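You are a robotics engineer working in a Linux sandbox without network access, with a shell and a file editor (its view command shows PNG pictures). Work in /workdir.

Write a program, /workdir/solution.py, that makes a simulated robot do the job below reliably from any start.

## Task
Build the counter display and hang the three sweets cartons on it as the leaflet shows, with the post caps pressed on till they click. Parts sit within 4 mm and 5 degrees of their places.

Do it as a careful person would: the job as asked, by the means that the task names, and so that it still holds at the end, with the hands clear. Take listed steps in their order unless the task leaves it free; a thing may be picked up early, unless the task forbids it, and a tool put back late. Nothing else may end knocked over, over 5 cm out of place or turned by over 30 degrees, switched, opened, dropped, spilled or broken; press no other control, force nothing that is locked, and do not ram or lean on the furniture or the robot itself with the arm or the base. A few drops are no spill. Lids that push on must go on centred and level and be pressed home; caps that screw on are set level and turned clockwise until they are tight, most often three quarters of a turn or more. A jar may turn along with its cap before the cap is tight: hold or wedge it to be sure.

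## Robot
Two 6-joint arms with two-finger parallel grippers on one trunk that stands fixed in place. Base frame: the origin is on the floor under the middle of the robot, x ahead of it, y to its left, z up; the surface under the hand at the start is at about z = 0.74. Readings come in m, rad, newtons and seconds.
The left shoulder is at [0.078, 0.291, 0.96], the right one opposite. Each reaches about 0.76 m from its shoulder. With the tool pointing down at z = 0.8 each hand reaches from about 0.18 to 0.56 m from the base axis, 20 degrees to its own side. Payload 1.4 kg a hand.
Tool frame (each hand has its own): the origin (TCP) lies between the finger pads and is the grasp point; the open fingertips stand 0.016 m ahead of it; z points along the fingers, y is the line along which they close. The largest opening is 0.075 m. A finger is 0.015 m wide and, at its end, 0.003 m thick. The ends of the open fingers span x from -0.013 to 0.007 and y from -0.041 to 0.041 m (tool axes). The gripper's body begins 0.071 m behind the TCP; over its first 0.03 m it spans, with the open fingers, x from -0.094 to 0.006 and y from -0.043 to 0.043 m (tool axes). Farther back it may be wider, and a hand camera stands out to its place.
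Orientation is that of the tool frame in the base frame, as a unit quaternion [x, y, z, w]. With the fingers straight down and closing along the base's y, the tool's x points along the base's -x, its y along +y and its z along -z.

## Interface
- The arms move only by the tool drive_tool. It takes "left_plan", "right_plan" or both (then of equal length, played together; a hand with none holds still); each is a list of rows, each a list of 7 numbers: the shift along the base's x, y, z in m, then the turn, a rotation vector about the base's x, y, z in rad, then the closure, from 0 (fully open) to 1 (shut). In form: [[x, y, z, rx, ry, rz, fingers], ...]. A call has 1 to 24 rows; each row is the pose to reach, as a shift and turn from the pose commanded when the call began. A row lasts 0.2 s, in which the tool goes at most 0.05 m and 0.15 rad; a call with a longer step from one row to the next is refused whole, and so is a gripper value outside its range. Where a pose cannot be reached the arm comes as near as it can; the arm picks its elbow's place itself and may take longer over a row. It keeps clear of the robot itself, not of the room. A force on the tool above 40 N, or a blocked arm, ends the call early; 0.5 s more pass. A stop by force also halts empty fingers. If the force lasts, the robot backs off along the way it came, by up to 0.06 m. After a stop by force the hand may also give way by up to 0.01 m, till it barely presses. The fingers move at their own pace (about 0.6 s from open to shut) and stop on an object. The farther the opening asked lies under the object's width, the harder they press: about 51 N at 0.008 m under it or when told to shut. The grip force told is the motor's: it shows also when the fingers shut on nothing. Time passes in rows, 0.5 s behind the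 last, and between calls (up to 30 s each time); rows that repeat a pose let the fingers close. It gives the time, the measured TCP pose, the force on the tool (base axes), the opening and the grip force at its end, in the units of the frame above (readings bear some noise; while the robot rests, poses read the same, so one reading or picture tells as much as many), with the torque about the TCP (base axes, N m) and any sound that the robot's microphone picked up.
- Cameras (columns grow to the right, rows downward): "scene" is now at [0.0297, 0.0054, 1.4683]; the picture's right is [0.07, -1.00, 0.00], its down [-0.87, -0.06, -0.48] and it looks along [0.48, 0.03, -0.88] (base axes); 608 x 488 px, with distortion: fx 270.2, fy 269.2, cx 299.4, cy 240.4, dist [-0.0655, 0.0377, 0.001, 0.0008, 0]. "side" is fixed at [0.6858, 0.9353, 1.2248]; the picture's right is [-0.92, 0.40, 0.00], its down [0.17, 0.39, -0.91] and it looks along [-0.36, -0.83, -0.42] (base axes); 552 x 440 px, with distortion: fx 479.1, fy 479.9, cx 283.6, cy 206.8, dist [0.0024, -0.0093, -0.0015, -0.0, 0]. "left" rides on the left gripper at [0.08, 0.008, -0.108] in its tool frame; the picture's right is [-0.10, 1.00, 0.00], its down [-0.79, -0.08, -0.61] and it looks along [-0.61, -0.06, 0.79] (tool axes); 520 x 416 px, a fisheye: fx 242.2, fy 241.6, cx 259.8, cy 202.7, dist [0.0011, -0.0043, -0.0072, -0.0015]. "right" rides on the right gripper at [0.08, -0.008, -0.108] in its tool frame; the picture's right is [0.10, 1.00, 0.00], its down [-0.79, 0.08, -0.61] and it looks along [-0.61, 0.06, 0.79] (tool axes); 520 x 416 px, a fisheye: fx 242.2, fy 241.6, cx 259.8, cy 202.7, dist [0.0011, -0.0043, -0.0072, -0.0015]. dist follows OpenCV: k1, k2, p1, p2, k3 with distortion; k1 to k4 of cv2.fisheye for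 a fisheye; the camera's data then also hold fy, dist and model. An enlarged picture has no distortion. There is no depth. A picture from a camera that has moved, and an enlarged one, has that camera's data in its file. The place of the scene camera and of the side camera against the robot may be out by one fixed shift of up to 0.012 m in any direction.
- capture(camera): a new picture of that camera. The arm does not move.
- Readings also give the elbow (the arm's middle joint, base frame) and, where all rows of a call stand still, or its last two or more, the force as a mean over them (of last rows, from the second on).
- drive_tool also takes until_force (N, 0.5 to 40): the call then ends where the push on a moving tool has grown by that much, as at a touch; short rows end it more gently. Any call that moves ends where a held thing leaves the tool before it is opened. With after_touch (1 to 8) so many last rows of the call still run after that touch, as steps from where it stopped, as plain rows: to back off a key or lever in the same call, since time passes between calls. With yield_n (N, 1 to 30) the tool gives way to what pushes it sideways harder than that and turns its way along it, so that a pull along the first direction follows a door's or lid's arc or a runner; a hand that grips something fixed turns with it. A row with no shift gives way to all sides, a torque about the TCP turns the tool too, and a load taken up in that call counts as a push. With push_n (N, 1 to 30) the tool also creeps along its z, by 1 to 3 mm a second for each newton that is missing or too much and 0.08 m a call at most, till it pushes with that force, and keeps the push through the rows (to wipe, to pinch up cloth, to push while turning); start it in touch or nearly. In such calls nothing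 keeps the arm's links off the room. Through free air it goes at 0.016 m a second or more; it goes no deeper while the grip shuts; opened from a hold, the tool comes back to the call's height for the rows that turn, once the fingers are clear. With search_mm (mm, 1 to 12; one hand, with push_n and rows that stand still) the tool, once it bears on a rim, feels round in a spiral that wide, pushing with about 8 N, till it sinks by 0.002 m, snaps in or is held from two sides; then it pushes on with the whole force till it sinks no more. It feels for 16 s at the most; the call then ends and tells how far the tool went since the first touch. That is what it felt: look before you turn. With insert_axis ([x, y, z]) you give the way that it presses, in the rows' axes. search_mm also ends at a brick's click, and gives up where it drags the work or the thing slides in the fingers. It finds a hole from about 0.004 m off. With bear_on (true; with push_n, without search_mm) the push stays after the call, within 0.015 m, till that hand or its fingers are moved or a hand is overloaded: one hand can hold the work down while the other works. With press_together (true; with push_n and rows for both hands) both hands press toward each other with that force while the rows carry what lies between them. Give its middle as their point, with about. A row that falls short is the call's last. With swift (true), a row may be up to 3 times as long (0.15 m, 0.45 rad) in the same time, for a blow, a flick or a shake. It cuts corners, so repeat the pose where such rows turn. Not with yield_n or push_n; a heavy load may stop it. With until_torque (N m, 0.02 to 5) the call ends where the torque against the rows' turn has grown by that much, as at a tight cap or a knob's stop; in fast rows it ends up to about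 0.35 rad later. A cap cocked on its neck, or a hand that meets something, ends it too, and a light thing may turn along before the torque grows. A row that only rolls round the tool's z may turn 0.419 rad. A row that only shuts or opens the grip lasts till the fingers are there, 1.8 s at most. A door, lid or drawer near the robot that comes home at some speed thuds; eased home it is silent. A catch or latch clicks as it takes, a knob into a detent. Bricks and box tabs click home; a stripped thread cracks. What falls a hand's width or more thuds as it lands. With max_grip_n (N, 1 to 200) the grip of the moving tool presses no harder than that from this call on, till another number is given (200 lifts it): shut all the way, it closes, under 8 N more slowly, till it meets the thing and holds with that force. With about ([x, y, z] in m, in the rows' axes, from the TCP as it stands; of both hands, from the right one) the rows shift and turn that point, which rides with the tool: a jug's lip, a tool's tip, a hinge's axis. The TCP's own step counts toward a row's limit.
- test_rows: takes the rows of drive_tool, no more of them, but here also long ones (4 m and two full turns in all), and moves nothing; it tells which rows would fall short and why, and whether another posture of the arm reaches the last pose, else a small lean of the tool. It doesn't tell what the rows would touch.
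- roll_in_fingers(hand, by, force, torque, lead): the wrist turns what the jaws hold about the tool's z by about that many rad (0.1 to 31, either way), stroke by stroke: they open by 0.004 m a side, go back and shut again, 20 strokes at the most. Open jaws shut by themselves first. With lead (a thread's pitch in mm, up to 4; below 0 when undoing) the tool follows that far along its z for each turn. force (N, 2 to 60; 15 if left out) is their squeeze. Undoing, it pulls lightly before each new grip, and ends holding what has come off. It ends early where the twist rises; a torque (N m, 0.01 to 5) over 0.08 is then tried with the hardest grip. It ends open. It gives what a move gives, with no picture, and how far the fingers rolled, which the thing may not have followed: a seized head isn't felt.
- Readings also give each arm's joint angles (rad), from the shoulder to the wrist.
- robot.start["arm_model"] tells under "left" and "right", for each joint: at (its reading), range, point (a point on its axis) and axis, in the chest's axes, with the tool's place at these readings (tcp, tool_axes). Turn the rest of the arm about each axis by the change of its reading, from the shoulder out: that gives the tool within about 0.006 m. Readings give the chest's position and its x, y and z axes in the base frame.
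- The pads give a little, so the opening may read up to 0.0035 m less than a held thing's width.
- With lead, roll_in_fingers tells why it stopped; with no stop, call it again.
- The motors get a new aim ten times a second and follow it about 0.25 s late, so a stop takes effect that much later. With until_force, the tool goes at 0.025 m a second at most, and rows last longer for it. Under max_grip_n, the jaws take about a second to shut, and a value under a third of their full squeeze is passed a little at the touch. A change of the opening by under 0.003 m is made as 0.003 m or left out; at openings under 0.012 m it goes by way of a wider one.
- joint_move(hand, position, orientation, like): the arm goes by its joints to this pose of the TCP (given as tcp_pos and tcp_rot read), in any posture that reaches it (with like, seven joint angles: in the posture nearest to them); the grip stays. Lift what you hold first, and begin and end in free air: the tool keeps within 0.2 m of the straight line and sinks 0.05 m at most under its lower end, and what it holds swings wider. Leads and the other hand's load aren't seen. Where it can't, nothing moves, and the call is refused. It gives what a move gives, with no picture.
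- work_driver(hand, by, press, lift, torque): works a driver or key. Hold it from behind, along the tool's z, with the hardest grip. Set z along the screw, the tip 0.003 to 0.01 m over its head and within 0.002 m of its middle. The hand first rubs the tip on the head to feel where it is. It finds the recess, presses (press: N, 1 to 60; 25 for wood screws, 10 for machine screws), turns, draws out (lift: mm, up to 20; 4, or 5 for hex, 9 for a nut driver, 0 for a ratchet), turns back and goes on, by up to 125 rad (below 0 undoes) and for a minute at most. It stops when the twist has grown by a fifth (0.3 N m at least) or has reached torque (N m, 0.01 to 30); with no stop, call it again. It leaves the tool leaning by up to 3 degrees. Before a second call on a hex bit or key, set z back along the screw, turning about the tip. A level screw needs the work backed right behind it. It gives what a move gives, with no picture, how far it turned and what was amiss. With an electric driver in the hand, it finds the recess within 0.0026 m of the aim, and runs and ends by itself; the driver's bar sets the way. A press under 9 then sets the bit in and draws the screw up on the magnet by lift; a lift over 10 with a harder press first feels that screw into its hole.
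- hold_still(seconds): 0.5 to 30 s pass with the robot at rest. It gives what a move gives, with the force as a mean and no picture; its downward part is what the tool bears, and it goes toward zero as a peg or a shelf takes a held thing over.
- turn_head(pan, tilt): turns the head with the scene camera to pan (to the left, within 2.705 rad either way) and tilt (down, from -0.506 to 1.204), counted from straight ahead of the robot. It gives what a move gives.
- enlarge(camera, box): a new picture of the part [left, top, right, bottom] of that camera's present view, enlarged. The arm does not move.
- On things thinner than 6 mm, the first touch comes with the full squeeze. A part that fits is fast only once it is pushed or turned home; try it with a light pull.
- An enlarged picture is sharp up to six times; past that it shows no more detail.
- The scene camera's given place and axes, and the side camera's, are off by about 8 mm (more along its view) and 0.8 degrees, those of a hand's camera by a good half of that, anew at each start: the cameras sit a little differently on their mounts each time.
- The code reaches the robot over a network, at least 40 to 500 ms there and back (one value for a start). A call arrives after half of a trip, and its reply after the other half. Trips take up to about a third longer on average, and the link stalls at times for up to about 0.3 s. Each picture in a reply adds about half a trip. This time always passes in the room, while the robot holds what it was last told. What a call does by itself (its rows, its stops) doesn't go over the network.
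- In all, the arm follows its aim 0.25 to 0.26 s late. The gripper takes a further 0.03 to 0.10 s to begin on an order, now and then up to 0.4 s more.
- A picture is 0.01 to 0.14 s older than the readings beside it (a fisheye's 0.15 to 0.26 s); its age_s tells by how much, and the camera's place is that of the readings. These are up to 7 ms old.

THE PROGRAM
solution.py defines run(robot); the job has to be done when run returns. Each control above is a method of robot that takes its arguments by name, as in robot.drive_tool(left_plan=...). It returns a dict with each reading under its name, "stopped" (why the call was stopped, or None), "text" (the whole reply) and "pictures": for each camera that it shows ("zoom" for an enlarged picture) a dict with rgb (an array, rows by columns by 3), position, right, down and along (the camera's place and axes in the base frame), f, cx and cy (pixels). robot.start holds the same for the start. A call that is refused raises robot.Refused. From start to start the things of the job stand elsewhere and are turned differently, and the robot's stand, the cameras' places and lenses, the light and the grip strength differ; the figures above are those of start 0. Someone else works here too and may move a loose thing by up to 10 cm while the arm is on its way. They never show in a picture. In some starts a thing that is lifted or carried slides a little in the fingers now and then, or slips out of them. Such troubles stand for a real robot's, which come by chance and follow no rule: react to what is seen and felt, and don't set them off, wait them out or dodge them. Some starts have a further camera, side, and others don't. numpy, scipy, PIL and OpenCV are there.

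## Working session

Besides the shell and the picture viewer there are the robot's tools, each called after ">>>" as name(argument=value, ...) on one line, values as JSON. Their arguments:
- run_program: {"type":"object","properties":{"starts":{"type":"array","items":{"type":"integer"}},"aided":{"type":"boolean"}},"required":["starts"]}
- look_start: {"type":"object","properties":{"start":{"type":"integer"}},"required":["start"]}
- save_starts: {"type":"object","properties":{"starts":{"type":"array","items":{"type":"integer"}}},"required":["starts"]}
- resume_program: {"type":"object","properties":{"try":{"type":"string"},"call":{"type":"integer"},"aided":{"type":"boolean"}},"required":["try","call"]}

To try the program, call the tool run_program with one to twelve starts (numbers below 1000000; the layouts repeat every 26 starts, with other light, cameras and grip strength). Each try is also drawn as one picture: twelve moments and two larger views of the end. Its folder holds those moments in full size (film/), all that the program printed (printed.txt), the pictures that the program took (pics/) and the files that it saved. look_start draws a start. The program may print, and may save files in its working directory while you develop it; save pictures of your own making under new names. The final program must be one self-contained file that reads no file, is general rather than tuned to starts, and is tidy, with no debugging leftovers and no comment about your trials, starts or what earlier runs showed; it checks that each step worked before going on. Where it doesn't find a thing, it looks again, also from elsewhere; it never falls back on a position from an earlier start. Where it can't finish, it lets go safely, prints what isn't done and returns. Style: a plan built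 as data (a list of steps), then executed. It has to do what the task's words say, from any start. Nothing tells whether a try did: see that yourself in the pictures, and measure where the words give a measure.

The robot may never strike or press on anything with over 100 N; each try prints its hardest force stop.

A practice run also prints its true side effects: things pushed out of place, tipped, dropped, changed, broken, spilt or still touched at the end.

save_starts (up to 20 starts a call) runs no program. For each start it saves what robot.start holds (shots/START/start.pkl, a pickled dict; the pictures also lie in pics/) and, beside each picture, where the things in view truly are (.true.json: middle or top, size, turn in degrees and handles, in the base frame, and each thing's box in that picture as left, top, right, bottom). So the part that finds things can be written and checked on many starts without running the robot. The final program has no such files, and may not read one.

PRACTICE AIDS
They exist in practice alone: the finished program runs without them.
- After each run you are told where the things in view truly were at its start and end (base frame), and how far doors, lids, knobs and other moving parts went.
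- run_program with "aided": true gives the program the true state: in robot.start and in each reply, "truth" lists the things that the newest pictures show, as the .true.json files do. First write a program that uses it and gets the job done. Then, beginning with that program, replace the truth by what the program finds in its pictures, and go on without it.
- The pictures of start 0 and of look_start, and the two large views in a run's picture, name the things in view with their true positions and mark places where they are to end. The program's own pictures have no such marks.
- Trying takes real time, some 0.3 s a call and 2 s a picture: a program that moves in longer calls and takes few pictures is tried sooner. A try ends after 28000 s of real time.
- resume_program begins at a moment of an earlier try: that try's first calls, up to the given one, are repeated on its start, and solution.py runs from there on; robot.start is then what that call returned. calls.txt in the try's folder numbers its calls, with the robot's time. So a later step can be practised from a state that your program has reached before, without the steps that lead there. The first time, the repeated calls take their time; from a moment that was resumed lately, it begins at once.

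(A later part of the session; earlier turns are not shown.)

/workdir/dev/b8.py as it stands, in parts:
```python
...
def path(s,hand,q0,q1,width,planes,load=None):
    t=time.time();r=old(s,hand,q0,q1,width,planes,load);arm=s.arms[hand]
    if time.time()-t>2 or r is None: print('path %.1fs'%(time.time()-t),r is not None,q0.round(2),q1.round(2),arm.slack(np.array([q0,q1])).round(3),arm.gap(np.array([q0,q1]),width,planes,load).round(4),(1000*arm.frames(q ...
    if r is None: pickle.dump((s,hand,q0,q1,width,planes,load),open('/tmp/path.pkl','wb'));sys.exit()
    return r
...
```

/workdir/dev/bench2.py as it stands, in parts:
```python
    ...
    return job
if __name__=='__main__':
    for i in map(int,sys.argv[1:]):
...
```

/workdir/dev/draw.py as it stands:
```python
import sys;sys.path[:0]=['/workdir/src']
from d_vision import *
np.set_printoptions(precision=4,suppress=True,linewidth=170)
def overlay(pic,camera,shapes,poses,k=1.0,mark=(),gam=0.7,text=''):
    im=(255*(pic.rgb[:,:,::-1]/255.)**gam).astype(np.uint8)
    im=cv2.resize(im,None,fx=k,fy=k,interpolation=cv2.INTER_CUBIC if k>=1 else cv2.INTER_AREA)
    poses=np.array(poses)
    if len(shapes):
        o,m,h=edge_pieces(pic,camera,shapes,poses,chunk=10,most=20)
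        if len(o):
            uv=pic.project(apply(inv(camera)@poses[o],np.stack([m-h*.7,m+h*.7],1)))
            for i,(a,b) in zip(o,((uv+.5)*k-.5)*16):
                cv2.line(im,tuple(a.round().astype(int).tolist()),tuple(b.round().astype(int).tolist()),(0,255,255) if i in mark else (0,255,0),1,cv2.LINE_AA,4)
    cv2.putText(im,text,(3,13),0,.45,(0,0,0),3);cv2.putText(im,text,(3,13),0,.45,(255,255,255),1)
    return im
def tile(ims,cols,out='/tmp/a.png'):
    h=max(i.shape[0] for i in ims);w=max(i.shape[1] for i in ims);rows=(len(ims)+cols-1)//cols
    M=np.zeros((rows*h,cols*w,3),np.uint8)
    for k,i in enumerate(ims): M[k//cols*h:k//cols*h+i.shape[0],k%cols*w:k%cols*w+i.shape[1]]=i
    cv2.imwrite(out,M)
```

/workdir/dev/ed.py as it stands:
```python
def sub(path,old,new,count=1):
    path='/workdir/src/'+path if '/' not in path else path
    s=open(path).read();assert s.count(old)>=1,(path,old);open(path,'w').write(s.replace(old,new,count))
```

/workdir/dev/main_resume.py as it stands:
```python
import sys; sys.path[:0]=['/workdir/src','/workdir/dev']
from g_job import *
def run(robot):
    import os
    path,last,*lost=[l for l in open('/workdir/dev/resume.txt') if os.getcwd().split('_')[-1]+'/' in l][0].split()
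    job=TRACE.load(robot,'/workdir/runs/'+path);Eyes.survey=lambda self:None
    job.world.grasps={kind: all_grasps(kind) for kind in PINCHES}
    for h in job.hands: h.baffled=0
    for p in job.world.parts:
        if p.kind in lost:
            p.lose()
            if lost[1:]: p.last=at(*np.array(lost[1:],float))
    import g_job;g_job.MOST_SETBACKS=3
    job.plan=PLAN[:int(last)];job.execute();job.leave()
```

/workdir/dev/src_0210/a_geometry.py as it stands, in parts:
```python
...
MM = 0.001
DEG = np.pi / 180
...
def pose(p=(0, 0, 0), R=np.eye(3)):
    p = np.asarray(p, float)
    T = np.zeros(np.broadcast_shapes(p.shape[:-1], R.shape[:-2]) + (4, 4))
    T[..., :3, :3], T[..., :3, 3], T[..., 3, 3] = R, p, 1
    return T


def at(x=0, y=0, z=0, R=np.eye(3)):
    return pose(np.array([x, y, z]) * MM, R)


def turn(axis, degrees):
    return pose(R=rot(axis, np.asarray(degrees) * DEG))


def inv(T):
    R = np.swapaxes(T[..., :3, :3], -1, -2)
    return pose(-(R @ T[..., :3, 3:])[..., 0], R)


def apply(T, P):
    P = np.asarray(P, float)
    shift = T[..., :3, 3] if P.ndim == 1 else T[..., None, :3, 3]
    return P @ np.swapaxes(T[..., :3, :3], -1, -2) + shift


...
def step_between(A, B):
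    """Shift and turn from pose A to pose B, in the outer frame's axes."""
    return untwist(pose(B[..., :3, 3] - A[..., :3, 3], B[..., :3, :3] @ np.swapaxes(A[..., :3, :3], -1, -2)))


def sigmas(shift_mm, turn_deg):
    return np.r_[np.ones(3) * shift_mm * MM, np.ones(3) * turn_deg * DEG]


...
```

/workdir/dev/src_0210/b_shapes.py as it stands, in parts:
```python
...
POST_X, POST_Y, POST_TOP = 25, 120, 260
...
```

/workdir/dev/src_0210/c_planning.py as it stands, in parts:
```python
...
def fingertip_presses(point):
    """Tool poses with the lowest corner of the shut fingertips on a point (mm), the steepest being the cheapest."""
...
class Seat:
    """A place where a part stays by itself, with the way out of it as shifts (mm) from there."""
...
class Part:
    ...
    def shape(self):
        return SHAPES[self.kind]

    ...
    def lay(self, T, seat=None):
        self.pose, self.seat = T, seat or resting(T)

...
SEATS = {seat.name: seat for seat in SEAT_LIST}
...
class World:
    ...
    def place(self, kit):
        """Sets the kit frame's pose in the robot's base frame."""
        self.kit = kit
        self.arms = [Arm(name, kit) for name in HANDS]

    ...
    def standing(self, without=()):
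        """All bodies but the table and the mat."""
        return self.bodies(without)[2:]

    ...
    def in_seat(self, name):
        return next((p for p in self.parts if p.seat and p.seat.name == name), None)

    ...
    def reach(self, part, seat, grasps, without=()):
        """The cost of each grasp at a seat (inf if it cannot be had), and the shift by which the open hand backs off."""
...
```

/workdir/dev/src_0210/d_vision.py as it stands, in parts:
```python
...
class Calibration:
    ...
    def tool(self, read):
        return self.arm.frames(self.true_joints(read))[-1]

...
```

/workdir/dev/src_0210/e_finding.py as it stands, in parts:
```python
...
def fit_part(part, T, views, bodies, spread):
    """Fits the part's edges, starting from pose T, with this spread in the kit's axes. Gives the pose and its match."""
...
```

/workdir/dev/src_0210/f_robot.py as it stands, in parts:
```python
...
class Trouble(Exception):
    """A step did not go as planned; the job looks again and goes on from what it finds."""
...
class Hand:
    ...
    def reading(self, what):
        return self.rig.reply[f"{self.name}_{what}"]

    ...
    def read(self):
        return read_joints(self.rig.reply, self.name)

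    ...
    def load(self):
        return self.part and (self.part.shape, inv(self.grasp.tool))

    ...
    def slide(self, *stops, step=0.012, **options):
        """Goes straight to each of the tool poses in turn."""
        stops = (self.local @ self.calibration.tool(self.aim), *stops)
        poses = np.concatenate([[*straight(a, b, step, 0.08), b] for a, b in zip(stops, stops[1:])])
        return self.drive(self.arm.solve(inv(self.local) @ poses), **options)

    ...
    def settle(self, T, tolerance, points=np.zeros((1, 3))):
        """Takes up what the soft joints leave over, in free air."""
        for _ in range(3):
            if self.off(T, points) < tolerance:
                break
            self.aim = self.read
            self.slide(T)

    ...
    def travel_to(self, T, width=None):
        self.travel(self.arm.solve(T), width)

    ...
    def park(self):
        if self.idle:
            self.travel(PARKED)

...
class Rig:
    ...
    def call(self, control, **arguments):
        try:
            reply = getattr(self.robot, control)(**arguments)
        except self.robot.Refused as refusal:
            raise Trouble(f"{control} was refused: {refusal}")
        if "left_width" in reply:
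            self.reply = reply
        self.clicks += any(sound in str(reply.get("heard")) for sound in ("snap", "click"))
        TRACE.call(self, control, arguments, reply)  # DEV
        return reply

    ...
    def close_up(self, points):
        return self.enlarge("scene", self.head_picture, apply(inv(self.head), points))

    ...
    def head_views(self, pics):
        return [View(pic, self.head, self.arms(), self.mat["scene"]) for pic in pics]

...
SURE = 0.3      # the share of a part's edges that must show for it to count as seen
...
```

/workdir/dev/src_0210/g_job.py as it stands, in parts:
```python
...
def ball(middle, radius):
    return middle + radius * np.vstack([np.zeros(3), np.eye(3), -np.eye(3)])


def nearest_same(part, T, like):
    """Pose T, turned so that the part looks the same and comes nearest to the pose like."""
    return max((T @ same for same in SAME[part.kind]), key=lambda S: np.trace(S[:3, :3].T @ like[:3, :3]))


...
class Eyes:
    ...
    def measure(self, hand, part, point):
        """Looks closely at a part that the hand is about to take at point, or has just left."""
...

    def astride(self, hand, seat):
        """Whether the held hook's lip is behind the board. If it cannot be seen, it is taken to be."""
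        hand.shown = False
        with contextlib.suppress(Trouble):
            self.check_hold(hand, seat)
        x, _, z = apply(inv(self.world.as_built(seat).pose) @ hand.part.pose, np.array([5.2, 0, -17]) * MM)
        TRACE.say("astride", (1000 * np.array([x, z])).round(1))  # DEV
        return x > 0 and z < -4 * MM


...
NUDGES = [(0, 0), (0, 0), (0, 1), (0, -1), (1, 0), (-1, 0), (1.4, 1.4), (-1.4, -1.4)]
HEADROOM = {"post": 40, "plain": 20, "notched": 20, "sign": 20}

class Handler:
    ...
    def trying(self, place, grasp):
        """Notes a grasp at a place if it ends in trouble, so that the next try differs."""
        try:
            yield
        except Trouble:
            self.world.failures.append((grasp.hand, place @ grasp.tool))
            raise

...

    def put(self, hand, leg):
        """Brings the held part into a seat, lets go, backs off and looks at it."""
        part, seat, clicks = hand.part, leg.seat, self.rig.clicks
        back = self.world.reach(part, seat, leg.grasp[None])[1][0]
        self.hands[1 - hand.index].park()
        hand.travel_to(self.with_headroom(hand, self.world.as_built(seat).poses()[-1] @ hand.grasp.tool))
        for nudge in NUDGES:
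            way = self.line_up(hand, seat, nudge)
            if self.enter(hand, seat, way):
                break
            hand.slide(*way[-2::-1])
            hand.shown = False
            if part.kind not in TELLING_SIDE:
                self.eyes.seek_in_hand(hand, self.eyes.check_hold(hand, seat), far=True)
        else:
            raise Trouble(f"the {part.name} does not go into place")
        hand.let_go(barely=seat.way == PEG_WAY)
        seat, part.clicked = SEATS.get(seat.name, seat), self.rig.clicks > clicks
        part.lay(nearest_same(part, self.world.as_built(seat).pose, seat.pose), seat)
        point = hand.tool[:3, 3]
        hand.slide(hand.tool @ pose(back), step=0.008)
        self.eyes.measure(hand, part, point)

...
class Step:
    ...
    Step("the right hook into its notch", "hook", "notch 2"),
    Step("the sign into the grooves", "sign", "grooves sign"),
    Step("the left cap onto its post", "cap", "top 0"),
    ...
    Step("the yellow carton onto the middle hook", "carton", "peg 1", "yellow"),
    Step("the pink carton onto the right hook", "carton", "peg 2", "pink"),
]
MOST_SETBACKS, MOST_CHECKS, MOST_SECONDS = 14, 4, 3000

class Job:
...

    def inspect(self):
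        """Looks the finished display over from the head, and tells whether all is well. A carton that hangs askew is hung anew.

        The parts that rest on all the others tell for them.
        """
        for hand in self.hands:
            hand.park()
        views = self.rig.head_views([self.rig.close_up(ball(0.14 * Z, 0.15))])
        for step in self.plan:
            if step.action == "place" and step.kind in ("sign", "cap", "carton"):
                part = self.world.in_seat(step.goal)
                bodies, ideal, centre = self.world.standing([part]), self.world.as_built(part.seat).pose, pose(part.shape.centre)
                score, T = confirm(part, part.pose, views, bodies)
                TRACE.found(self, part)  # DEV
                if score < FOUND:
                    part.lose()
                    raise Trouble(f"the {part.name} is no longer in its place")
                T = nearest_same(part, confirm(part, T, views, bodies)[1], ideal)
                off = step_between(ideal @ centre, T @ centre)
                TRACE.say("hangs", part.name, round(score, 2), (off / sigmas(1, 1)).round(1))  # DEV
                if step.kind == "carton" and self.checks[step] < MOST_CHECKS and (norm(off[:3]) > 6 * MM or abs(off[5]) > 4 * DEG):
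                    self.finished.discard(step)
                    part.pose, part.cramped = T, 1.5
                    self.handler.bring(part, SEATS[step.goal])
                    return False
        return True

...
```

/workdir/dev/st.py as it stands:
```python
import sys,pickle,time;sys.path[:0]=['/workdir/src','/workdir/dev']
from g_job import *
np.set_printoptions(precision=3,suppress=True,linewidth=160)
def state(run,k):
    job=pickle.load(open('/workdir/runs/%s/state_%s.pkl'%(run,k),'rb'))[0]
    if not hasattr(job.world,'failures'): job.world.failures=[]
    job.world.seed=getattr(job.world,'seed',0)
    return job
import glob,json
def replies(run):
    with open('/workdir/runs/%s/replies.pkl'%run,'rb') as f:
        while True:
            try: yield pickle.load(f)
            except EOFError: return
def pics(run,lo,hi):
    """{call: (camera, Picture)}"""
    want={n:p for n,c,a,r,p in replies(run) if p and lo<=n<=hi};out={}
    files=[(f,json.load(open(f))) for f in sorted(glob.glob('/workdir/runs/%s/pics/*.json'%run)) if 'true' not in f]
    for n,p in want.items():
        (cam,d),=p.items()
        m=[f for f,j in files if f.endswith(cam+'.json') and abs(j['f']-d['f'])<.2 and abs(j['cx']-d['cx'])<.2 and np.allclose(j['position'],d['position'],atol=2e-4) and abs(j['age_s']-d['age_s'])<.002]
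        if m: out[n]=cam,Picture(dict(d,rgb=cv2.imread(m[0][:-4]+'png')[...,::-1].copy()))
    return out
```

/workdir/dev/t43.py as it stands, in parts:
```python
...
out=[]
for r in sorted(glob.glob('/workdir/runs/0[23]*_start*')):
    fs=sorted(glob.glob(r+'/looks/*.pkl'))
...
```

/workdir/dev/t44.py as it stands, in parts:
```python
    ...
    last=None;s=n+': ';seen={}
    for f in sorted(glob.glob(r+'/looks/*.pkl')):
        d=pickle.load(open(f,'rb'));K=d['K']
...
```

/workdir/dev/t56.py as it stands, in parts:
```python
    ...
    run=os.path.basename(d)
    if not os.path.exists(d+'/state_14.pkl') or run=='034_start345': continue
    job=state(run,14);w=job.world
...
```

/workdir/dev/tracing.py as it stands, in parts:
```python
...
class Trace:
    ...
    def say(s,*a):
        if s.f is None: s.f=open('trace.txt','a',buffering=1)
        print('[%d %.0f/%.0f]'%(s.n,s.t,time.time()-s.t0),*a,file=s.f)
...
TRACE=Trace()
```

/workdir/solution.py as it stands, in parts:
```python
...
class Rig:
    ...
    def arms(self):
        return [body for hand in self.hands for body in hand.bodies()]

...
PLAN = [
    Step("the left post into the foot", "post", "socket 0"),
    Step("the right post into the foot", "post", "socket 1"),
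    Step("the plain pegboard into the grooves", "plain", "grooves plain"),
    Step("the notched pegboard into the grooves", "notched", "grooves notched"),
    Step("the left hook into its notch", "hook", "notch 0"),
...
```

```bash
cd /workdir; cat dev/tracing.py; grep -n "^def fit_part" -A25 src/*.py; grep -n "^def confirm" -A14 src/*.py; ls runs/037_start1021; cat runs/037_start1021/printed.txt | head -60
```

```text
import sys,os,time,pickle,copy
from draw import *
NAMES={'post':'grooved post','plain':'plain pegboard','notched':'notched pegboard','sign':'header sign','hook':'display hook','cap':'post cap','carton':'sweets carton','foot':'stand foot'}
class Trace:
    def __init__(s): s.n=0;s.k=0;s.t0=time.time();s.truth=[];s.K=None;s.f=None;s.t=0
    def say(s,*a):
        if s.f is None: s.f=open('trace.txt','a',buffering=1)
        print('[%d %.0f/%.0f]'%(s.n,s.t,time.time()-s.t0),*a,file=s.f)
    def call(s,rig,control,args,reply):
        s.n+=1;s.t=reply.get('time_s',s.t)
        m=__import__('resource').getrusage(0).ru_maxrss>>10
        if m>getattr(s,'mem',0)+25: s.mem=m;s.say('MEM',m)
        with open('replies.pkl','ab') as f: pickle.dump((s.n,control,args,{k:v for k,v in reply.items() if k!='pictures'},{c:{k:v for k,v in d.items() if k!='rgb'} for c,d in reply.get('pictures',{}).items()}),f)
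        if reply.get('truth'):
            s.truth=reply['truth']
            if s.K is None:
                c=[t['centre'] for t in s.truth if t['name']=='plain pegboard']
                if c: s.K=pose([c[0][0]+.03,c[0][1]-.315,.749])
        if control=='drive_tool':
            h='left' if 'left_plan' in args else 'right';o={k:v for k,v in args.items() if 'plan' not in k}
            snd=[l for l in reply['text'].split('\n') if 'sound' in l.lower() or 'heard' in l.lower()]
            snd+=[l[:150] for l in reply['text'].split('\n') if 'out of reach' in l]
            if o or reply['stopped'] or snd: s.say('   drive',h,len(args[h+'_plan']),o,'F',reply[h+'_force'],'w',reply[h+'_width'],reply[h+'_finger_force'],reply['stopped'] or '',*snd)
    def drove(s,hand,postures,options):
        s.last=step_between(hand.arm.frames(postures[-1])[-1],hand.arm.frames(hand.joints)[-1])
        s.say('      miss',hand.name[0],len(postures),(s.last[:3]*1000).round(1).tolist(),(s.last[3:]/DEG).round(1).tolist(),'dq',((hand.joints-postures[-1])/DEG).round(2).tolist())
    def err(s,part):
        if s.K is None or part.pose is None: return ''
        c=apply(part.pose,part.shape.centre+([0,0,0] if part.kind!='foot' else [0,0,-.0016]))
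        ts=[t for t in s.truth if NAMES[part.kind] in t['name'] and 'tilt' in t]
        if not ts: return ''
        t=min(ts,key=lambda t:norm(apply(inv(s.K),t['centre'])-c))
        yaw=(np.arctan2(part.pose[1,1],part.pose[0,1])/DEG-t['yaw']+90)%180-90
        return 'ERR%s yaw%.0f tilt %.0f/%d'%((1000*(c-apply(inv(s.K),t['centre']))).round(1).tolist(),yaw,np.arccos(part.pose[2,2].clip(-1,1))/DEG,t['tilt'])
    def look(s,rig,hand,pics,cameras,shapes,poses,found,fit,doubts,quality):
        s.k+=1;sd=np.sqrt(np.diag(np.linalg.inv(fit.information)))
        u=np.array([1e3]*3+[57.3]*3);f=lambda v:'['+' '.join('%.1f'%a for a in v*u)+']'
        out='look%03d %s m%.2f/%d cam%s'%(s.k,hand.name[0],fit.match.mean() if len(fit.match) else 0,len(fit.match),f(fit.x[:6]))
        for k,p in enumerate(doubts): out+=' | %s q%.2f d%s %s'%(p.kind,quality[p],f(fit.x[12+6*k:18+6*k]),s.err(p))
        s.say(out);os.makedirs('looks',exist_ok=True)
        tile([overlay(p,c,shapes,found,1,range(len(doubts)),text='%d'%s.k) for p,c in zip(pics,cameras)],len(pics),'looks/%03d.jpg'%s.k)
        light=[]
        for p in pics: q=copy.copy(p);q.smooth=None;light.append(q)
        pickle.dump(dict(pics=light,cameras=cameras,poses=poses,found=found,kinds=[p.kind for p in doubts],doubts=list(doubts.values()),hand=hand.index,read=hand.read,tool=hand.tool,width=hand.reading('width'),
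            world=[(p.kind,p.pose,p.seat and p.seat.name,p.colour) for p in rig.world.parts],truth=s.truth,K=s.K,mat=rig.mat,mount=hand.calibration.mount,joints=[h.joints for h in rig.hands],bases=[h.arm.base for h in rig.hands],kit=rig.world.kit),open('looks/%03d.pkl'%s.k,'wb'))
    def found(s,job,part,score=None,views=()):
        import e_finding
        s.say('found',part.name,None if part.pose is None else (1000*apply(part.pose,part.shape.centre)).round().tolist(),s.err(part),' '.join('v%.2f m%.2f(t%.0f)'%(d[2],d[1],np.arccos(d[4][2,2].clip(-1,1))/DEG) for d in sorted(e_finding.DEBUG,key=lambda d:-d[0]*d[1])[:3]))
        best=sorted(e_finding.DEBUG,key=lambda d:-d[0]*d[1])[:1]
        for d in best:
            os.makedirs('looks',exist_ok=True);s.k+=1
            tile([overlay(v.pic,v.camera,[part.shape],[d[4]],1,[0],text='%d'%s.k) for v in d[5]],len(d[5]),'looks/%03d.jpg'%s.k)
        e_finding.DEBUG.clear()
    def leg(s,job,part,leg):
        if leg is None: return s.say('leg',part.name,None)
        g=leg.grasp;s.say('leg',part.name,'%.1f'%leg.cost,HANDS[g.hand],'at',(1000*g.tool[:3,3]).round().tolist(),'z',g.tool[:3,2].round(2).tolist(),'w%.0f'%(g.width*1000),'->',leg.seat.name,(1000*leg.seat.pose[:3,3]).round().tolist())
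    def save(s,job,name):
        robot=job.rig.robot;job.rig.robot=None;reply=job.rig.reply;job.rig.reply=None;earlier=job.eyes.earlier;job.eyes.earlier={}
        pickle.dump((job,s.K,s.n),open('state_%s.pkl'%name,'wb'));job.rig.robot=robot;job.rig.reply=reply;job.eyes.earlier=earlier;s.say('STATE',name,'call',s.n)
    def load(s,robot,path):
        job,s.K,s.n=pickle.load(open(path,'rb'));job.rig.robot=robot;job.rig.reply=robot.start;return job
TRACE=Trace()
src/e_finding.py:306:def fit_part(part, T, views, bodies, spread):
src/e_finding.py-307-    """Fits the part's edges, starting from pose T, with this spread in the kit's axes. Gives the pose and its match."""
src/e_finding.py-308-    bodies = bodies + views[-1].arms
src/e_finding.py-309-    shapes, poses = [part.shape] + [shape.bare() for shape, _ in bodies], [place for _, place in bodies]
src/e_finding.py-310-    centre = pose(apply(T, part.shape.centre))
src/e_finding.py-311-
src/e_finding.py-312-    def place(x):
src/e_finding.py-313-        return [v.camera for v in views], np.array([centre @ twist(x) @ inv(centre) @ T] + poses)
src/e_finding.py-314-
src/e_finding.py-315-    fit = fit_edges([v.pic for v in views], shapes, place, np.diag(spread**2), slack=0.0005)
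src/e_finding.py-316-    return place(fit.x)[1][0], fit.quality(0)
src/e_finding.py-317-
src/e_finding.py-318-
src/e_finding.py-319-def levelled(shape, R):
src/e_finding.py-320-    """The turn nearest to R in which the shape rests on a face."""
src/e_finding.py-321-    downs = -stable_turns(shape)[:, 2] @ R.T
src/e_finding.py-322-    return Rotation.align_vectors([-Z], [downs[downs[:, 2].argmin()]])[0].as_matrix() @ R
src/e_finding.py-323-
src/e_finding.py-324-
src/e_finding.py-325-def best_views(views, middle, merit):
src/e_finding.py-326-    """Up to three views of a spot from different places, those with most merit and detail."""
src/e_finding.py-327-    views = [v for v in views if v.pic.shows(apply(inv(v.camera), middle[None]))[0]]
src/e_finding.py-328-    views.sort(key=lambda v: -merit(v) * np.sqrt(v.pic.focal[0] / norm(v.eye - middle)))
src/e_finding.py-329-    return [v for k, v in enumerate(views) if all(norm(v.eye - other.eye) > 0.03 for other in views[:k])][:3]
src/e_finding.py-330-
src/e_finding.py-331-
src/e_finding.py:339:def confirm(part, T, views, bodies):
src/e_finding.py-340-    """How well the pictures agree with the part being at about pose T (nan if they don't show it), and its pose there."""
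src/e_finding.py-341-    P = apply(T, part.shape.points)
src/e_finding.py-342-    shown = {v: v.clear(P, bodies) for v in views}
src/e_finding.py-343-    views = best_views([v for v in views if shown[v].mean() > 0.25], P.mean(0), lambda v: shown[v].sum())
src/e_finding.py-344-    if not views:
src/e_finding.py-345-        return np.nan, T
src/e_finding.py-346-    T, match = fit_part(part, T, views, bodies, sigmas(2.5, 2))
src/e_finding.py-347-    DEBUG.append((1, match, 1, 0, T, views))  # DEV
src/e_finding.py-348-    return (match - 0.15) * ramp(tint(part, T, views, bodies), 0, 0.4), T
src/e_finding.py-349-
src/e_finding.py-350-
src/e_finding.py-351-def hollowness(T, views, bodies):
src/e_finding.py-352-    """How strongly the views show a cap's mouth where pose T has it: inside, it is dark, and much darker than its rim."""
src/e_finding.py-353-    x, y = np.mgrid[-11.7:12:0.78, -13.7:14:0.783].reshape(2, -1)
calls.txt
film
film.png
pics
printed.txt
solution.py
```

```bash
cd /workdir/dev; cat > t45.py <<'EOF'
from st import *
import os
from multiprocessing import Pool
def one(r):
    run=os.path.basename(r)
    try:
        job=state(run,14)
        reps=list(replies(run))
        n,c,a,rep,p=[x for x in reps if x[1]=='enlarge'][-1]
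        if n<reps[-1][0]-3 or a['camera']!='scene': return None
        pic=pics(run,n,n)[n][1]
        w=job.world;rig=job.rig;rig.reply=[x[3] for x in reps if 'left_width' in x[3]][-1]
        views=rig.head_views([pic])
        K=pickle.load(open(r+'/state_14.pkl','rb'))[1]
        seen={}
        for f in sorted(glob.glob(r+'/looks/*.pkl'))[-16:]:
            for t in pickle.load(open(f,'rb'))['truth'] or ():
                c=(np.array(t['centre'])-K[:3,3])*1e3
                if t['name']=='post cap' and c[2]>250: seen['cap%d'%(c[1]<0)]=round(c[0]-25)
                if t['name']=='header sign': seen['sign']=round(c[0]-25)
        for t in rep.get('truth') or ():
            c=(np.array(t['centre'])-K[:3,3])*1e3
            if t['name']=='post cap' and c[2]>250: seen['cap%d'%(c[1]<0)]=round(c[0]-25)
            if t['name']=='header sign': seen['sign']=round(c[0]-25)
        out=[]
        for s in('top 0','top 1','grooves sign'):
            part=w.in_seat(s);T0=nearest_same(part,part.pose,SEATS[s].pose)
            T,m=fit_part(part,SEATS[s].pose@at(-2),views,w.standing([part]),sigmas((3,1,0.2),(0.5,1,1)))
            ce=part.shape.centre
            out+=[1e3*(apply(T,ce)[0])-25,m,1e3*apply(T0,ce)[0]-25]
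        return run,np.round(out,1),[seen.get(k) for k in('cap0','cap1','sign')]
    except Exception as e: return None
if __name__=='__main__':
    rs=[r for r in sorted(glob.glob('/workdir/runs/0[23]*_start*')) if os.path.exists(r+'/state_14.pkl')][-60:]
    with Pool(6) as P:
        for o in P.map(one,rs):
            if o: print(*o)
EOF
nproc; time OMP_NUM_THREADS=1 python3 t45.py | head -70
```

```text
2
025_start275 [-2.   0.6 -0.3 -2.1  0.7  0.  -2.   0.6 -0.5] [-2, -2, -2]
026_start286 [-1.   0.6  0.9 -1.1  0.7 -0.1 -1.3  0.4  0.6] [-1, -1, -1]
026_start287 [-1.1  0.7 -1.4 -1.8  0.7 -1.3 -1.7  0.5 -1.7] [-1, -2, -2]
026_start288 [-2.2  0.7 -0.2 -2.2  0.7 -0.4 -2.5  0.5 -0.3] [-3, -2, -3]
026_start289 [-4.2  0.6  0.3 -4.2  0.7  0.5 -4.2  0.4  0.4] [-5, -5, -4]
026_start290 [-1.1  0.5  0.4 -0.3  0.7  0.  -1.4  0.5  0.1] [-1, -2, -1]
026_start293 [-4.3  0.6  0.7 -4.2  0.7 -0.2 -4.2  0.6 -0.5] [-5, -4, -4]
026_start294 [-2.3  0.6  0.9 -2.3  0.7  0.8 -2.4  0.5  1.1] [-2, -2, -2]
026_start295 [-3.5  0.6 -0.1 -3.5  0.7  0.9 -3.7  0.5  0.3] [-4, -4, -4]
026_start296 [-2.   0.7 -1.6 -2.9  0.7 -0.  -3.   0.5 -0.6] [-3, -3, -3]
026_start297 [-1.5  0.6 -0.7 -1.5  0.6 -0.7 -1.7  0.5 -0.6] [-2, -2, -2]
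028_start299 [-1.7  0.6  0.4 -1.7  0.7 -0.  -2.   0.5  0.3] [-2, -2, -2]
028_start300 [-3.8  0.6  0.2 -3.7  0.6  0.  -3.9  0.5  0.2] [-4, -4, -4]
028_start301 [-1.5  0.6  0.2 -1.4  0.7  0.1 -1.7  0.5  0.2] [-2, -2, -2]
028_start303 [-2.8  0.6  0.2 -2.8  0.7  0.1 -3.   0.5  0.3] [-3, -3, -3]
028_start304 [-1.5  0.6  0.6 -1.3  0.7  1.  -1.7  0.5  0.7] [-2, -2, -2]
028_start305 [-1.2  0.6 -0.1 -1.3  0.7  0.2 -1.6  0.6  0.4] [-1, -1, -2]
028_start307 [-1.4  0.6  0.2 -1.5  0.7  1.5 -1.9  0.5  1.1] [-2, -2, -2]
028_start310 [-1.6  0.6 -0.1 -1.6  0.7 -0.1 -1.9  0.5 -0.2] [-2, -2, -2]
032_start313 [-2.2  0.6 -0.3 -2.4  0.7 -0.  -2.5  0.5 -0.4] [-2, -3, -3]
032_start314 [-1.1  0.7 -0.5 -1.1  0.7 -0.1 -1.5  0.5 -0.2] [-1, -1, -2]
032_start315 [-1.1  0.6  0.8 -0.8  0.7 -0.1 -1.4  0.6  0.6] [-1, -1, -1]
032_start316 [-2.4  0.5  0.2 -2.6  0.6  0.1 -2.7  0.6  0.4] [-3, -3, -3]
032_start317 [-1.7  0.6  1.  -1.7  0.7  0.9 -2.   0.5  0.5] [-2, -2, -2]
032_start318 [-1.6  0.7  0.1 -1.6  0.7 -0.2 -1.8  0.6 -0. ] [-2, -2, -2]
032_start319 [-4.1  0.6  0.8 -4.1  0.6  1.1 -4.   0.6  0.8] [-5, -5, -4]
032_start320 [-1.1  0.7  0.3 -1.   0.7 -0.3 -1.4  0.4  0.5] [-1, -1, -2]
032_start322 [-1.9  0.7  0.3 -2.   0.7 -0.1 -2.2  0.5  0.4] [-2, -2, -2]
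033_start324 [-1.3  0.7 -0.  -1.1  0.7  0.5 -1.5  0.5  0.3] [-2, -1, -2]
033_start325 [-1.5  0.7  1.2 -1.6  0.7  1.1 -1.8  0.5  1.1] [-2, -2, -2]
033_start326 [-2.   0.7  0.6 -1.8  0.7  0.7 -2.2  0.5  0.5] [-2, -2, -2]
033_start327 [-1.2  0.6 -2.3  0.2  0.7 -1.3 -1.5  0.5 -1.6] [-1, -1, -2]
033_start330 [-2.8  0.7 -0.3 -2.7  0.7  0.  -2.8  0.5  0.1] [-3, -3, -3]
033_start331 [-1.   0.5  1.  -1.1  0.6  1.1 -1.5  0.5  1.2] [-1, -1, -1]
033_start333 [-1.1  0.6 -0.  -1.1  0.7 -0.5 -1.5  0.5  0.3] [-1, -1, -2]
033_start334 [-1.1  0.6  0.4 -1.   0.6  0.2 -1.9  0.6  0.1] [-1, -1, -2]
033_start335 [-0.9  0.6  1.8 -1.1  0.7 -0.3 -1.3  0.5  0.4] [-1, -1, -1]
034_start336 [-1.   0.6  0.7 -1.3  0.7  0.7 -1.4  0.5  0.5] [-1, -1, -2]
034_start337 [-2.2  0.6  0.2 -2.4  0.6 -0.1 -2.4  0.5 -0. ] [-3, -2, -3]
034_start338 [-0.9  0.6  0.9 -0.8  0.7 -0.2 -1.2  0.5  0.7] [-1, -1, -1]
034_start339 [-1.4  0.7  1.  -1.3  0.7  1.1 -1.7  0.5  0.9] [-1, -1, -2]
034_start340 [-1.2  0.7  0.5 -1.5  0.7 -0.1 -1.9  0.6 -0.1] [-1, -2, -2]
034_start342 [-0.5  0.4 -0.2  0.6  0.7  0.8 -1.   0.5 -0.3] [-1, -1, -1]
034_start343 [-1.2  0.6  1.3 -1.   0.7 -0.1 -1.4  0.6  0.3] [-1, -1, -2]
034_start344 [-0.9  0.6  0.3 -0.5  0.7 -0.1 -1.1  0.5  0. ] [-1, -1, -1]
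034_start345 [-2.   0.   1.   0.   0.4 -0.5  1.4  0.4  6.4] [1, 0, -18]
034_start346 [-1.7  0.7 -0.4 -1.7  0.7 -0.6 -2.1  0.5 -0.4] [-2, -2, -2]
034_start347 [-2.2  0.7 -0.3 -1.4  0.7  0.1 -2.   0.5 -0.3] [-2, -2, -2]
035_start348 [-2.4  0.7 -0.6 -2.4  0.7 -0.8 -2.7  0.5 -0.5] [-3, -3, -3]
035_start349 [-1.1  0.4  0.1 -1.   0.6  1.1 -1.3  0.5  0.3] [-2, -1, -2]
035_start350 [-0.4  0.6 -0.3 -0.4  0.7  0.3 -0.8  0.5  0.1] [-1, -1, -1]
035_start351 [-1.4  0.7  0.7 -1.   0.7  0.8 -1.6  0.5  0.7] [-2, -1, -2]
035_start352 [-0.7  0.6  0.  -0.8  0.7 -0.  -1.2  0.5 -0.1] [-1, -1, -1]
035_start353 [-2.2  0.7  0.2 -0.6  0.7  1.5 -2.3  0.5  0.9] [-2, -2, -2]
035_start354 [-1.5  0.7  0.2 -0.8  0.7  0.  -1.8  0.6  0.3] [-2, -2, -2]
035_start355 [ 0.7  0.6  1.2 -0.8  0.7  0.7 -1.2  0.5  0.9] [-1, -1, -1]
035_start356 [-2.2  0.6  0.  -2.   0.7  0.4 -2.2  0.5  0.5] [-2, -2, -2]
035_start357 [-1.2  0.6  0.5 -1.   0.7  0.1 -1.3  0.6  0.8] [-1, -1, -1]
035_start358 [-2.4  0.6 -0.6 -2.   0.7 -0.4 -2.4  0.5 -0.4] [-3, -2, -3]
real	0m19.428s
user	0m12.809s
sys	0m2.019s
```

```bash
cd /workdir; PYTHONPATH=dev python3 - <<'EOF'
from ed import sub
sub('g_job.py','''    def put(self, hand, leg):
''','''    def push_back(self, sign):
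        """Rocks the display back by its sign with the shut fingertips, so that the posts' feet slide to the front of their sockets."""
        pushes, home = fingertip_presses((0, 0, 0)), sign.seat.pose
        pushes = replace(pushes, tool=at(-3, 0, 38) @ turn(Y, -90) @ pushes.tool)
        cost, backs = self.world.reach(sign, Seat("push", at(ROCK) @ home, ((-20, 0, 0),)), pushes)
        best = cost.argmin()
        if not np.isfinite(cost[best]):
            raise Trouble("there is no way to push the sign")
        hand, T = self.hands[pushes.hand[best]], home @ pushes.tool[best]
        TRACE.say("push", hand.name, T[:3, 2].round(2), T[:3, 0].round(2), cost[best].round(2), backs[best])  # DEV
        with self.trying(at(ROCK) @ home, pushes[best]):
            hand.travel_to(at(-15) @ T @ pose(backs[best]), 0)
            self.eyes.measure(hand, sign, T[:3, 3])
            hand.slide(at(-12) @ T)
            hand.settle(at(-12) @ T, MM)
            hand.slide(at(ROCK) @ T, step=0.002)
            TRACE.say("pushed", (1000 * step_between(T, hand.tool)).round(1), hand.reading("force"), self.eyes.lean())  # DEV
            hand.slide(at(-12) @ T, step=0.002)
            hand.slide(at(-15) @ T @ pose(backs[best]))

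    def put(self, hand, leg):
''')
sub('g_job.py','''HEADROOM = {''','''ROCK = 5        # how far (mm) the sign can go behind its place while the foot still stands flat
HEADROOM = {''')
sub('g_job.py','''    def astride(self, hand, seat):
''','''    def lean(self):
        """How far the sign stands before its place. The posts, and the parts that are fixed to them, are taken to lean with it."""
        sign = self.world.in_seat("grooves sign")
        views = self.rig.head_views([self.rig.close_up(ball(0.14 * Z, 0.15))])
        T, match = fit_part(sign, at(-2) @ sign.seat.pose, views, self.world.standing([sign]), sigmas((3, 1, 0.2), (0.5, 1, 1)))
        TRACE.say("lean", round(match, 2), (1000 * apply(T, sign.shape.centre)).round(1), TRACE.lean())  # DEV
        if not match > SURE:
            raise Trouble("the sign is not to be made out")
        x, _, z = apply(T, sign.shape.centre) / MM - (POST_X, 0, 10)
        tilt = at(POST_X, 0, 10) @ turn(Y, x / z / DEG) @ at(-POST_X, 0, -10)
        for part in self.world.parts:
            if part.seat and part.seat.mates and part.kind != "carton":
                part.pose = tilt @ nearest_same(part, part.seat.pose, part.pose)
        return -x * MM

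    def astride(self, hand, seat):
''') if False else None
sub('g_job.py','''    def astride(self, hand, seat):
''','''    def lean(self):
        """How far the sign stands before its place. The posts, and the parts that are fixed to them, are taken to lean with it."""
        sign = self.world.in_seat("grooves sign")
        views = self.rig.head_views([self.rig.close_up(ball(0.14 * Z, 0.15))])
        T, match = fit_part(sign, at(-2) @ sign.seat.pose, views, self.world.standing([sign]), sigmas((3, 1, 0.2), (0.5, 1, 1)))
        TRACE.say("lean", round(match, 2), (1000 * apply(T, sign.shape.centre)).round(1), TRACE.lean())  # DEV
        if not match > SURE:
            raise Trouble("the sign is not to be made out")
        x, _, z = apply(T, sign.shape.centre) / MM - (POST_X, 0, 10)
        tilt = at(POST_X, 0, 10) @ turn(Y, x / z / DEG) @ at(-POST_X, 0, -10)
        for part in self.world.parts:
            if part.seat and part.seat.mates and part.kind != "carton":
                part.pose = tilt @ nearest_same(part, part.seat.pose, part.pose)
        return -x * MM

    def astride(self, hand, seat):
''')
sub('g_job.py','''    Step("the pink carton onto the right hook", "carton", "peg 2", "pink"),
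''','''    Step("the pink carton onto the right hook", "carton", "peg 2", "pink"),
    Step("the posts upright in the foot under the cartons' weight", "foot", "mat", action="straighten"),
''')
sub('g_job.py','''    def inspect(self):
''','''    def straighten(self, step):
        """Sets the posts upright if the cartons' weight has rocked them forward in their sockets."""
        self.checks[step] += 1
        if self.checks[step] > MOST_CHECKS:
            return self.given_up.add(step)
        for hand in self.hands:
            hand.park()
        if self.eyes.lean() < 3 * MM:
            return self.finished.add(step)
        self.handler.push_back(self.world.in_seat("grooves sign"))

    def inspect(self):
''')
s=open('dev/tracing.py').read()
s=s.replace("    def leg(s,","""    def lean(s):
        return [(t['name'][-6:],(1000*apply(inv(s.K),t['centre'])).round().tolist()) for t in s.truth if s.K is not None and any(k in t['name'] for k in('sign','cap','foot','sweets'))]
    def leg(s,""")
open('dev/tracing.py','w').write(s)
EOF
sed -n 183,236p src/c_planning.py; grep -n "BACK_SHIFTS =" -A3 src/c_planning.py; grep -n "^class Grasps" -A30 src/c_planning.py
cd dev; cat > t46.py <<'EOF'
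from st import *
import os
for run in sorted(glob.glob('/workdir/runs/03[35]_start*'))[:26]:
    try: job=state(os.path.basename(run),14)
    except Exception: continue
    w=job.world;sign=w.in_seat('grooves sign')
    c=[p for p in w.parts if p.colour=='pink'][0];c.lay(SEATS['peg 2'].pose,SEATS['peg 2'])
    t=time.time()
    pushes, home = fingertip_presses((0, 0, 0)), sign.seat.pose
    pushes = replace(pushes, tool=at(-3, 0, 38) @ turn(Y, -90) @ pushes.tool)
    cost, backs = w.reach(sign, Seat("push", at(ROCK) @ home, ((-20, 0, 0),)), pushes)
    b=cost.argmin();T=home@pushes.tool[b]
    print(run[-3:],w.kit[:2,3].round(2),np.isfinite(cost).sum(),cost[b].round(2),pushes.hand[b],T[:3,2].round(2),T[:3,0].round(2),backs[b],round(time.time()-t,1))
EOF
OMP_NUM_THREADS=1 python3 t46.py 2>&1 | head -40
```

```text
@dataclass
class Seat:
    """A place where a part stays by itself, with the way out of it as shifts (mm) from there."""
    name: str
    pose: np.ndarray
    way: tuple
    cost: float = 0.0
    mates: tuple = ()   # the seats of the parts that make this one
    mouth: float = 0    # how far (mm) above the seat the part first meets a rim that it has to pass

    def poses(self):
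        leaning = self.pose @ HOOK_LEAN if self.way == HOOK_WAY else self.pose
        return [self.pose] + [at(*shift) @ leaning for shift in self.way]

    def stations(self, step):
        stops = self.poses()
        return np.concatenate([self.pose[None]] + [straight(a, b, step) for a, b in zip(stops, stops[1:])])


@dataclass(eq=False)
class Part:
    name: str
    kind: str
    pose: np.ndarray
    seat: Seat = None
    colour: str = None
    clicked: bool = False
    belief: float = 0.0     # how strongly the pictures have shown that it is the way round that its pose says
    missed: tuple = ()      # the spots at which a close look did not find it
    last: np.ndarray = None     # the pose of its middle when it first got lost since it was last taken
    cramped: float = 0.0    # how far (mm) the hand may brush its neighbours to get at it

    @property
    def shape(self):
        return SHAPES[self.kind]

    @property
    def middle(self):
        return apply(self.pose, self.shape.centre)

    def lay(self, T, seat=None):
        self.pose, self.seat = T, seat or resting(T)

    def lose(self):
        self.last = self.pose @ pose(self.shape.centre) if self.last is None else self.last
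        self.pose, self.seat, self.belief = None, None, 0.0


def up(*heights):
    return tuple((0, 0, z) for z in heights)


# A hook goes on with its top leaning toward the board, so that its lip is sure to pass behind.
HOOK_WAY, HOOK_LEAN = ((0, 0, 26), (-12, 0, 32)), at(0.8, 0, -17) @ turn(Y, 4.5) @ at(z=17)
344:BACK_SHIFTS = [rot(Y, a * DEG) @ (-Z * d * MM) for a, d in ((0, 45), (35, 45), (-35, 45), (0, 75), (70, 45), (0, 30), (-70, 45))]
345-
346-
347-def exposure(P):
7:class Grasps:
8-    """Ways to hold a part, as parallel arrays."""
9-    tool: np.ndarray    # the tool's pose in the part's frame
10-    width: np.ndarray
11-    force: np.ndarray
12-    cost: np.ndarray
13-    hand: np.ndarray    # index into HANDS
14-    leeway: np.ndarray  # how much of the safety margins may be used up, once the grasp has been taken
15-
16-    def __getitem__(self, i):
17-        return Grasps(*(a[i] for a in vars(self).values()))
18-
19-    def __len__(self):
20-        return len(self.cost)
21-
22-    def some(self, count, rng):
23-        """At most count of them: half are the cheapest, the others are drawn by lot."""
24-        order = np.argsort(self.cost)
25-        rng.shuffle(order[count // 2:])
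26-        return self[order[:count]]
27-
28-    def also(self, other):
29-        return Grasps(*(np.concatenate(pair) for pair in zip(vars(self).values(), vars(other).values())))
30-
31-    @property
32-    def skew(self):
33-        """The angle between the pads and the faces of the part that they hold."""
34-        return np.arccos(np.abs(self.tool[..., :3, 1]).max(-1).clip(0, 1))
35-
36-    def plus(self, cost):
37-        """Those that have a finite further cost, with that added."""
324 [0.45 0.03] 677 0.24 1 [ 0.94  0.12 -0.32] [-0.24 -0.44 -0.87] [ 0.     0.    -0.045] 0.3
325 [ 0.46 -0.03] 707 0.24 0 [ 0.94  0.   -0.34] [-0.34  0.   -0.94] [ 0.     0.    -0.045] 0.3
326 [0.41 0.03] 634 0.24 1 [ 0.87  0.17 -0.47] [-0.35 -0.46 -0.82] [ 0.     0.    -0.045] 0.2
327 [0.47 0.11] 560 0.24 0 [ 0.77  0.22 -0.6 ] [-0.45 -0.48 -0.75] [ 0.     0.    -0.045] 0.2
330 [0.41 0.07] 550 0.24 1 [ 0.87  0.32 -0.38] [-0.   -0.77 -0.64] [ 0.     0.    -0.045] 0.2
331 [0.36 0.11] 405 0.24 1 [ 0.87  0.43 -0.25] [ 0.35 -0.88 -0.31] [ 0.     0.    -0.045] 0.2
333 [ 0.49 -0.06] 639 0.24 0 [ 0.94 -0.22 -0.26] [-0.24  0.11 -0.96] [ 0.     0.    -0.045] 0.2
334 [ 0.41 -0.02] 615 0.24 0 [ 0.87 -0.17 -0.47] [ 0.    0.94 -0.34] [ 0.     0.    -0.045] 0.2
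335 [0.47 0.01] 715 0.24 1 [ 0.87  0.32 -0.38] [-0.   -0.77 -0.64] [ 0.     0.    -0.045] 0.3
348 [0.46 0.03] 688 0.24 1 [ 0.94  0.12 -0.32] [-0.24 -0.44 -0.87] [ 0.     0.    -0.045] 0.2
349 [ 0.42 -0.06] 552 0.24 0 [ 0.87 -0.32 -0.38] [ 0.    0.77 -0.64] [ 0.     0.    -0.045] 0.2
350 [0.46 0.03] 679 0.24 1 [ 0.94  0.12 -0.32] [-0.24 -0.44 -0.87] [ 0.     0.    -0.045] 0.2
351 [ 0.45 -0.03] 706 0.24 0 [ 0.87 -0.17 -0.47] [-0.5  -0.3  -0.81] [ 0.     0.    -0.045] 0.2
352 [0.43 0.04] 632 0.24 0 [ 0.77  0.   -0.64] [-0.45 -0.71 -0.54] [ 0.     0.    -0.045] 0.2
353 [0.47 0.12] 560 0.24 0 [ 0.64 -0.26 -0.72] [-0.54  0.51 -0.67] [ 0.     0.    -0.045] 0.2
354 [0.41 0.04] 614 0.24 1 [ 0.87  0.17 -0.47] [-0.35 -0.46 -0.82] [ 0.     0.    -0.045] 0.2
355 [0.48 0.02] 697 0.24 1 [ 0.94  0.12 -0.32] [-0.24 -0.44 -0.87] [ 0.     0.    -0.045] 0.3
356 [0.41 0.09] 550 0.24 1 [ 0.87  0.32 -0.38] [-0.   -0.77 -0.64] [ 0.     0.    -0.045] 0.2
357 [0.36 0.13] 404 0.24 1 [ 0.87  0.43 -0.25] [ 0.35 -0.88 -0.31] [ 0.     0.    -0.045] 0.1
358 [0.45 0.04] 692 0.24 1 [ 0.87  0.32 -0.38] [-0.   -0.77 -0.64] [ 0.     0.    -0.045] 0.2
```

```bash
cd /workdir; cat > dev/resume.txt <<'EOF'
026_start289/state_14.pkl 16
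026_start293/state_14.pkl 16
028_start300/state_14.pkl 16
032_start319/state_14.pkl 16
026_start295/state_14.pkl 16
EOF
cp dev/main_resume.py solution.py
cd dev; python3 - <<'EOF'
from st import *
new=state('035_start358',14)
for r in('026_start293','028_start300','032_start319'):
    j=state(r,14)
    for a,b in((j,new),(j.world,new.world),(j.eyes,new.eyes),(j.rig,new.rig),(j.hands[0],new.hands[0]),(j.hands[0].calibration,new.hands[0].calibration),(j.world.parts[0],new.world.parts[0]),(j.world.arms[0],new.world.arms[0])):
        print(r,type(a).__name__,set(vars(b))-set(vars(a)))
    print(len(j.finished&set(PLAN)))
EOF
```

```text
026_start293 Job {'given_up'}
026_start293 World set()
026_start293 Eyes {'lettering'}
026_start293 Rig set()
026_start293 Hand {'baffled'}
026_start293 Calibration set()
026_start293 Part {'last', 'cramped'}
026_start293 Arm set()
12
028_start300 Job {'given_up'}
028_start300 World set()
028_start300 Eyes set()
028_start300 Rig set()
028_start300 Hand {'baffled'}
028_start300 Calibration set()
028_start300 Part {'cramped'}
028_start300 Arm set()
12
032_start319 Job {'given_up'}
032_start319 World set()
032_start319 Eyes set()
032_start319 Rig set()
032_start319 Hand set()
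032_start319 Calibration set()
032_start319 Part {'cramped'}
032_start319 Arm set()
12
```

>>> resume_program(try="026_start293", call=519, aided=true)

```text
start 293: the program crashed; ended at 800 s after 0 calls; force stops 0; side effects: none; picture: runs/038_start293/film.png
truly, at the start (base frame, m): grooved post middle [0.51, -0.15, 0.874], turned -90.0 degrees; grooved post middle [0.51, -0.24, 0.874], turned -90.0 degrees; plain pegboard middle [0.385, 0.395, 0.784], turned -90.0 degrees; notched pegboard middle [0.475, 0.395, 0.791], turned -90.0 degrees; header sign middle [0.295, 0.395, 0.774], turned -90.0 degrees; display hook middle [0.388, -0.14, 0.781], turned -90.0 degrees; red sweets carton middle [0.246, -0.052, 0.797], turned 55.0 degrees; display hook middle [0.388, -0.21, 0.781], turned -90.0 degrees; yellow sweets carton middle [0.357, -0.326, 0.797], turned 6.0 degrees; display hook middle [0.388, -0.28, 0.781], turned -90.0 degrees; pink sweets carton middle [0.525, -0.316, 0.797], turned -159.0 degrees; post cap middle [0.187, 0.374, 0.752], turned 87.0 degrees; post cap middle [0.479, -0.196, 0.757], turned -37.0 degrees; stand board middle [0.385, 0.08, 0.769], turned -90.0 degrees; stand foot middle [0.415, 0.08, 0.771], turned -90.0 degrees
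truly, at the end (base frame, m): grooved post middle [0.439, 0.2, 0.884], turned -90.0 degrees; grooved post middle [0.439, -0.04, 0.884], turned -90.0 degrees; plain pegboard middle [0.44, 0.08, 0.829], turned 90.0 degrees; notched pegboard middle [0.439, 0.08, 0.906], turned -90.0 degrees; header sign middle [0.438, 0.081, 0.974], turned 90.0 degrees; display hook middle [0.411, 0.149, 0.922], turned -90.0 degrees; red sweets carton middle [0.401, 0.149, 0.872], turned -90.0 degrees; display hook middle [0.411, 0.079, 0.922], turned -90.0 degrees; yellow sweets carton middle [0.402, 0.079, 0.872], turned -90.0 degrees; display hook middle [0.411, 0.01, 0.922], turned -90.0 degrees; pink sweets carton middle [0.525, -0.316, 0.797], turned -159.0 degrees; post cap middle [0.438, 0.2, 1.009], turned -90.0 degrees; post cap middle [0.438, -0.04, 1.009], turned 90.0 degrees; stand foot middle [0.415, 0.08, 0.771], turned -90.0 degrees; stand board middle [0.385, 0.08, 0.769], turned -90.0 degrees
Traceback (most recent call last):
  File "solution.py", line 14, in run
    job.plan=PLAN[:int(last)];job.execute();job.leave()
                              ~~~~~~~~~~~^^
  File "/workdir/src/g_job.py", line 815, in execute
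    step = next((step for step in self.undone() if step not in self.given_up), None)
  File "/workdir/src/g_job.py", line 815, in <genexpr>
    step = next((step for step in self.undone() if step not in self.given_up), None)
                                                               ^^^^^^^^^^^^^
AttributeError: 'Job' object has no attribute 'given_up'
```

```bash
cd /workdir; sed -i "s/    for h in job.hands: h.baffled=0/    job.given_up=set();job.eyes.lettering=getattr(job.eyes,'lettering',np.nan)\n    for h in job.hands: h.baffled=0/" dev/main_resume.py; cp dev/main_resume.py solution.py
```

```text
(no output)
```

>>> resume_program(try="026_start293", call=519, aided=true)

```text
start 293: the program ran to its end; ended at 846 s after 27 calls; force stops 0; side effects: none; picture: runs/039_start293/film.png
truly, at the start (base frame, m): grooved post middle [0.51, -0.15, 0.874], turned -90.0 degrees; grooved post middle [0.51, -0.24, 0.874], turned -90.0 degrees; plain pegboard middle [0.385, 0.395, 0.784], turned -90.0 degrees; notched pegboard middle [0.475, 0.395, 0.791], turned -90.0 degrees; header sign middle [0.295, 0.395, 0.774], turned -90.0 degrees; display hook middle [0.388, -0.14, 0.781], turned -90.0 degrees; red sweets carton middle [0.246, -0.052, 0.797], turned 55.0 degrees; display hook middle [0.388, -0.21, 0.781], turned -90.0 degrees; yellow sweets carton middle [0.357, -0.326, 0.797], turned 6.0 degrees; display hook middle [0.388, -0.28, 0.781], turned -90.0 degrees; pink sweets carton middle [0.525, -0.316, 0.797], turned -159.0 degrees; post cap middle [0.187, 0.374, 0.752], turned 87.0 degrees; post cap middle [0.479, -0.196, 0.757], turned -37.0 degrees; stand board middle [0.385, 0.08, 0.769], turned -90.0 degrees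; stand foot middle [0.415, 0.08, 0.771], turned -90.0 degrees
truly, at the end (base frame, m): grooved post middle [0.439, 0.2, 0.884], turned -90.0 degrees; grooved post middle [0.439, -0.04, 0.884], turned -90.0 degrees; plain pegboard middle [0.439, 0.08, 0.829], turned 90.0 degrees; notched pegboard middle [0.438, 0.08, 0.906], turned -90.0 degrees; header sign middle [0.437, 0.081, 0.974], turned 90.0 degrees; display hook middle [0.41, 0.149, 0.922], turned -90.0 degrees; red sweets carton middle [0.401, 0.149, 0.872], turned -90.0 degrees; display hook middle [0.41, 0.079, 0.922], turned -90.0 degrees; yellow sweets carton middle [0.401, 0.079, 0.872], turned -90.0 degrees; display hook middle [0.41, 0.01, 0.922], turned -90.0 degrees; pink sweets carton middle [0.402, 0.01, 0.872], turned -89.0 degrees; post cap middle [0.437, 0.2, 1.009], turned -90.0 degrees; post cap middle [0.437, -0.04, 1.009], turned 90.0 degrees
```

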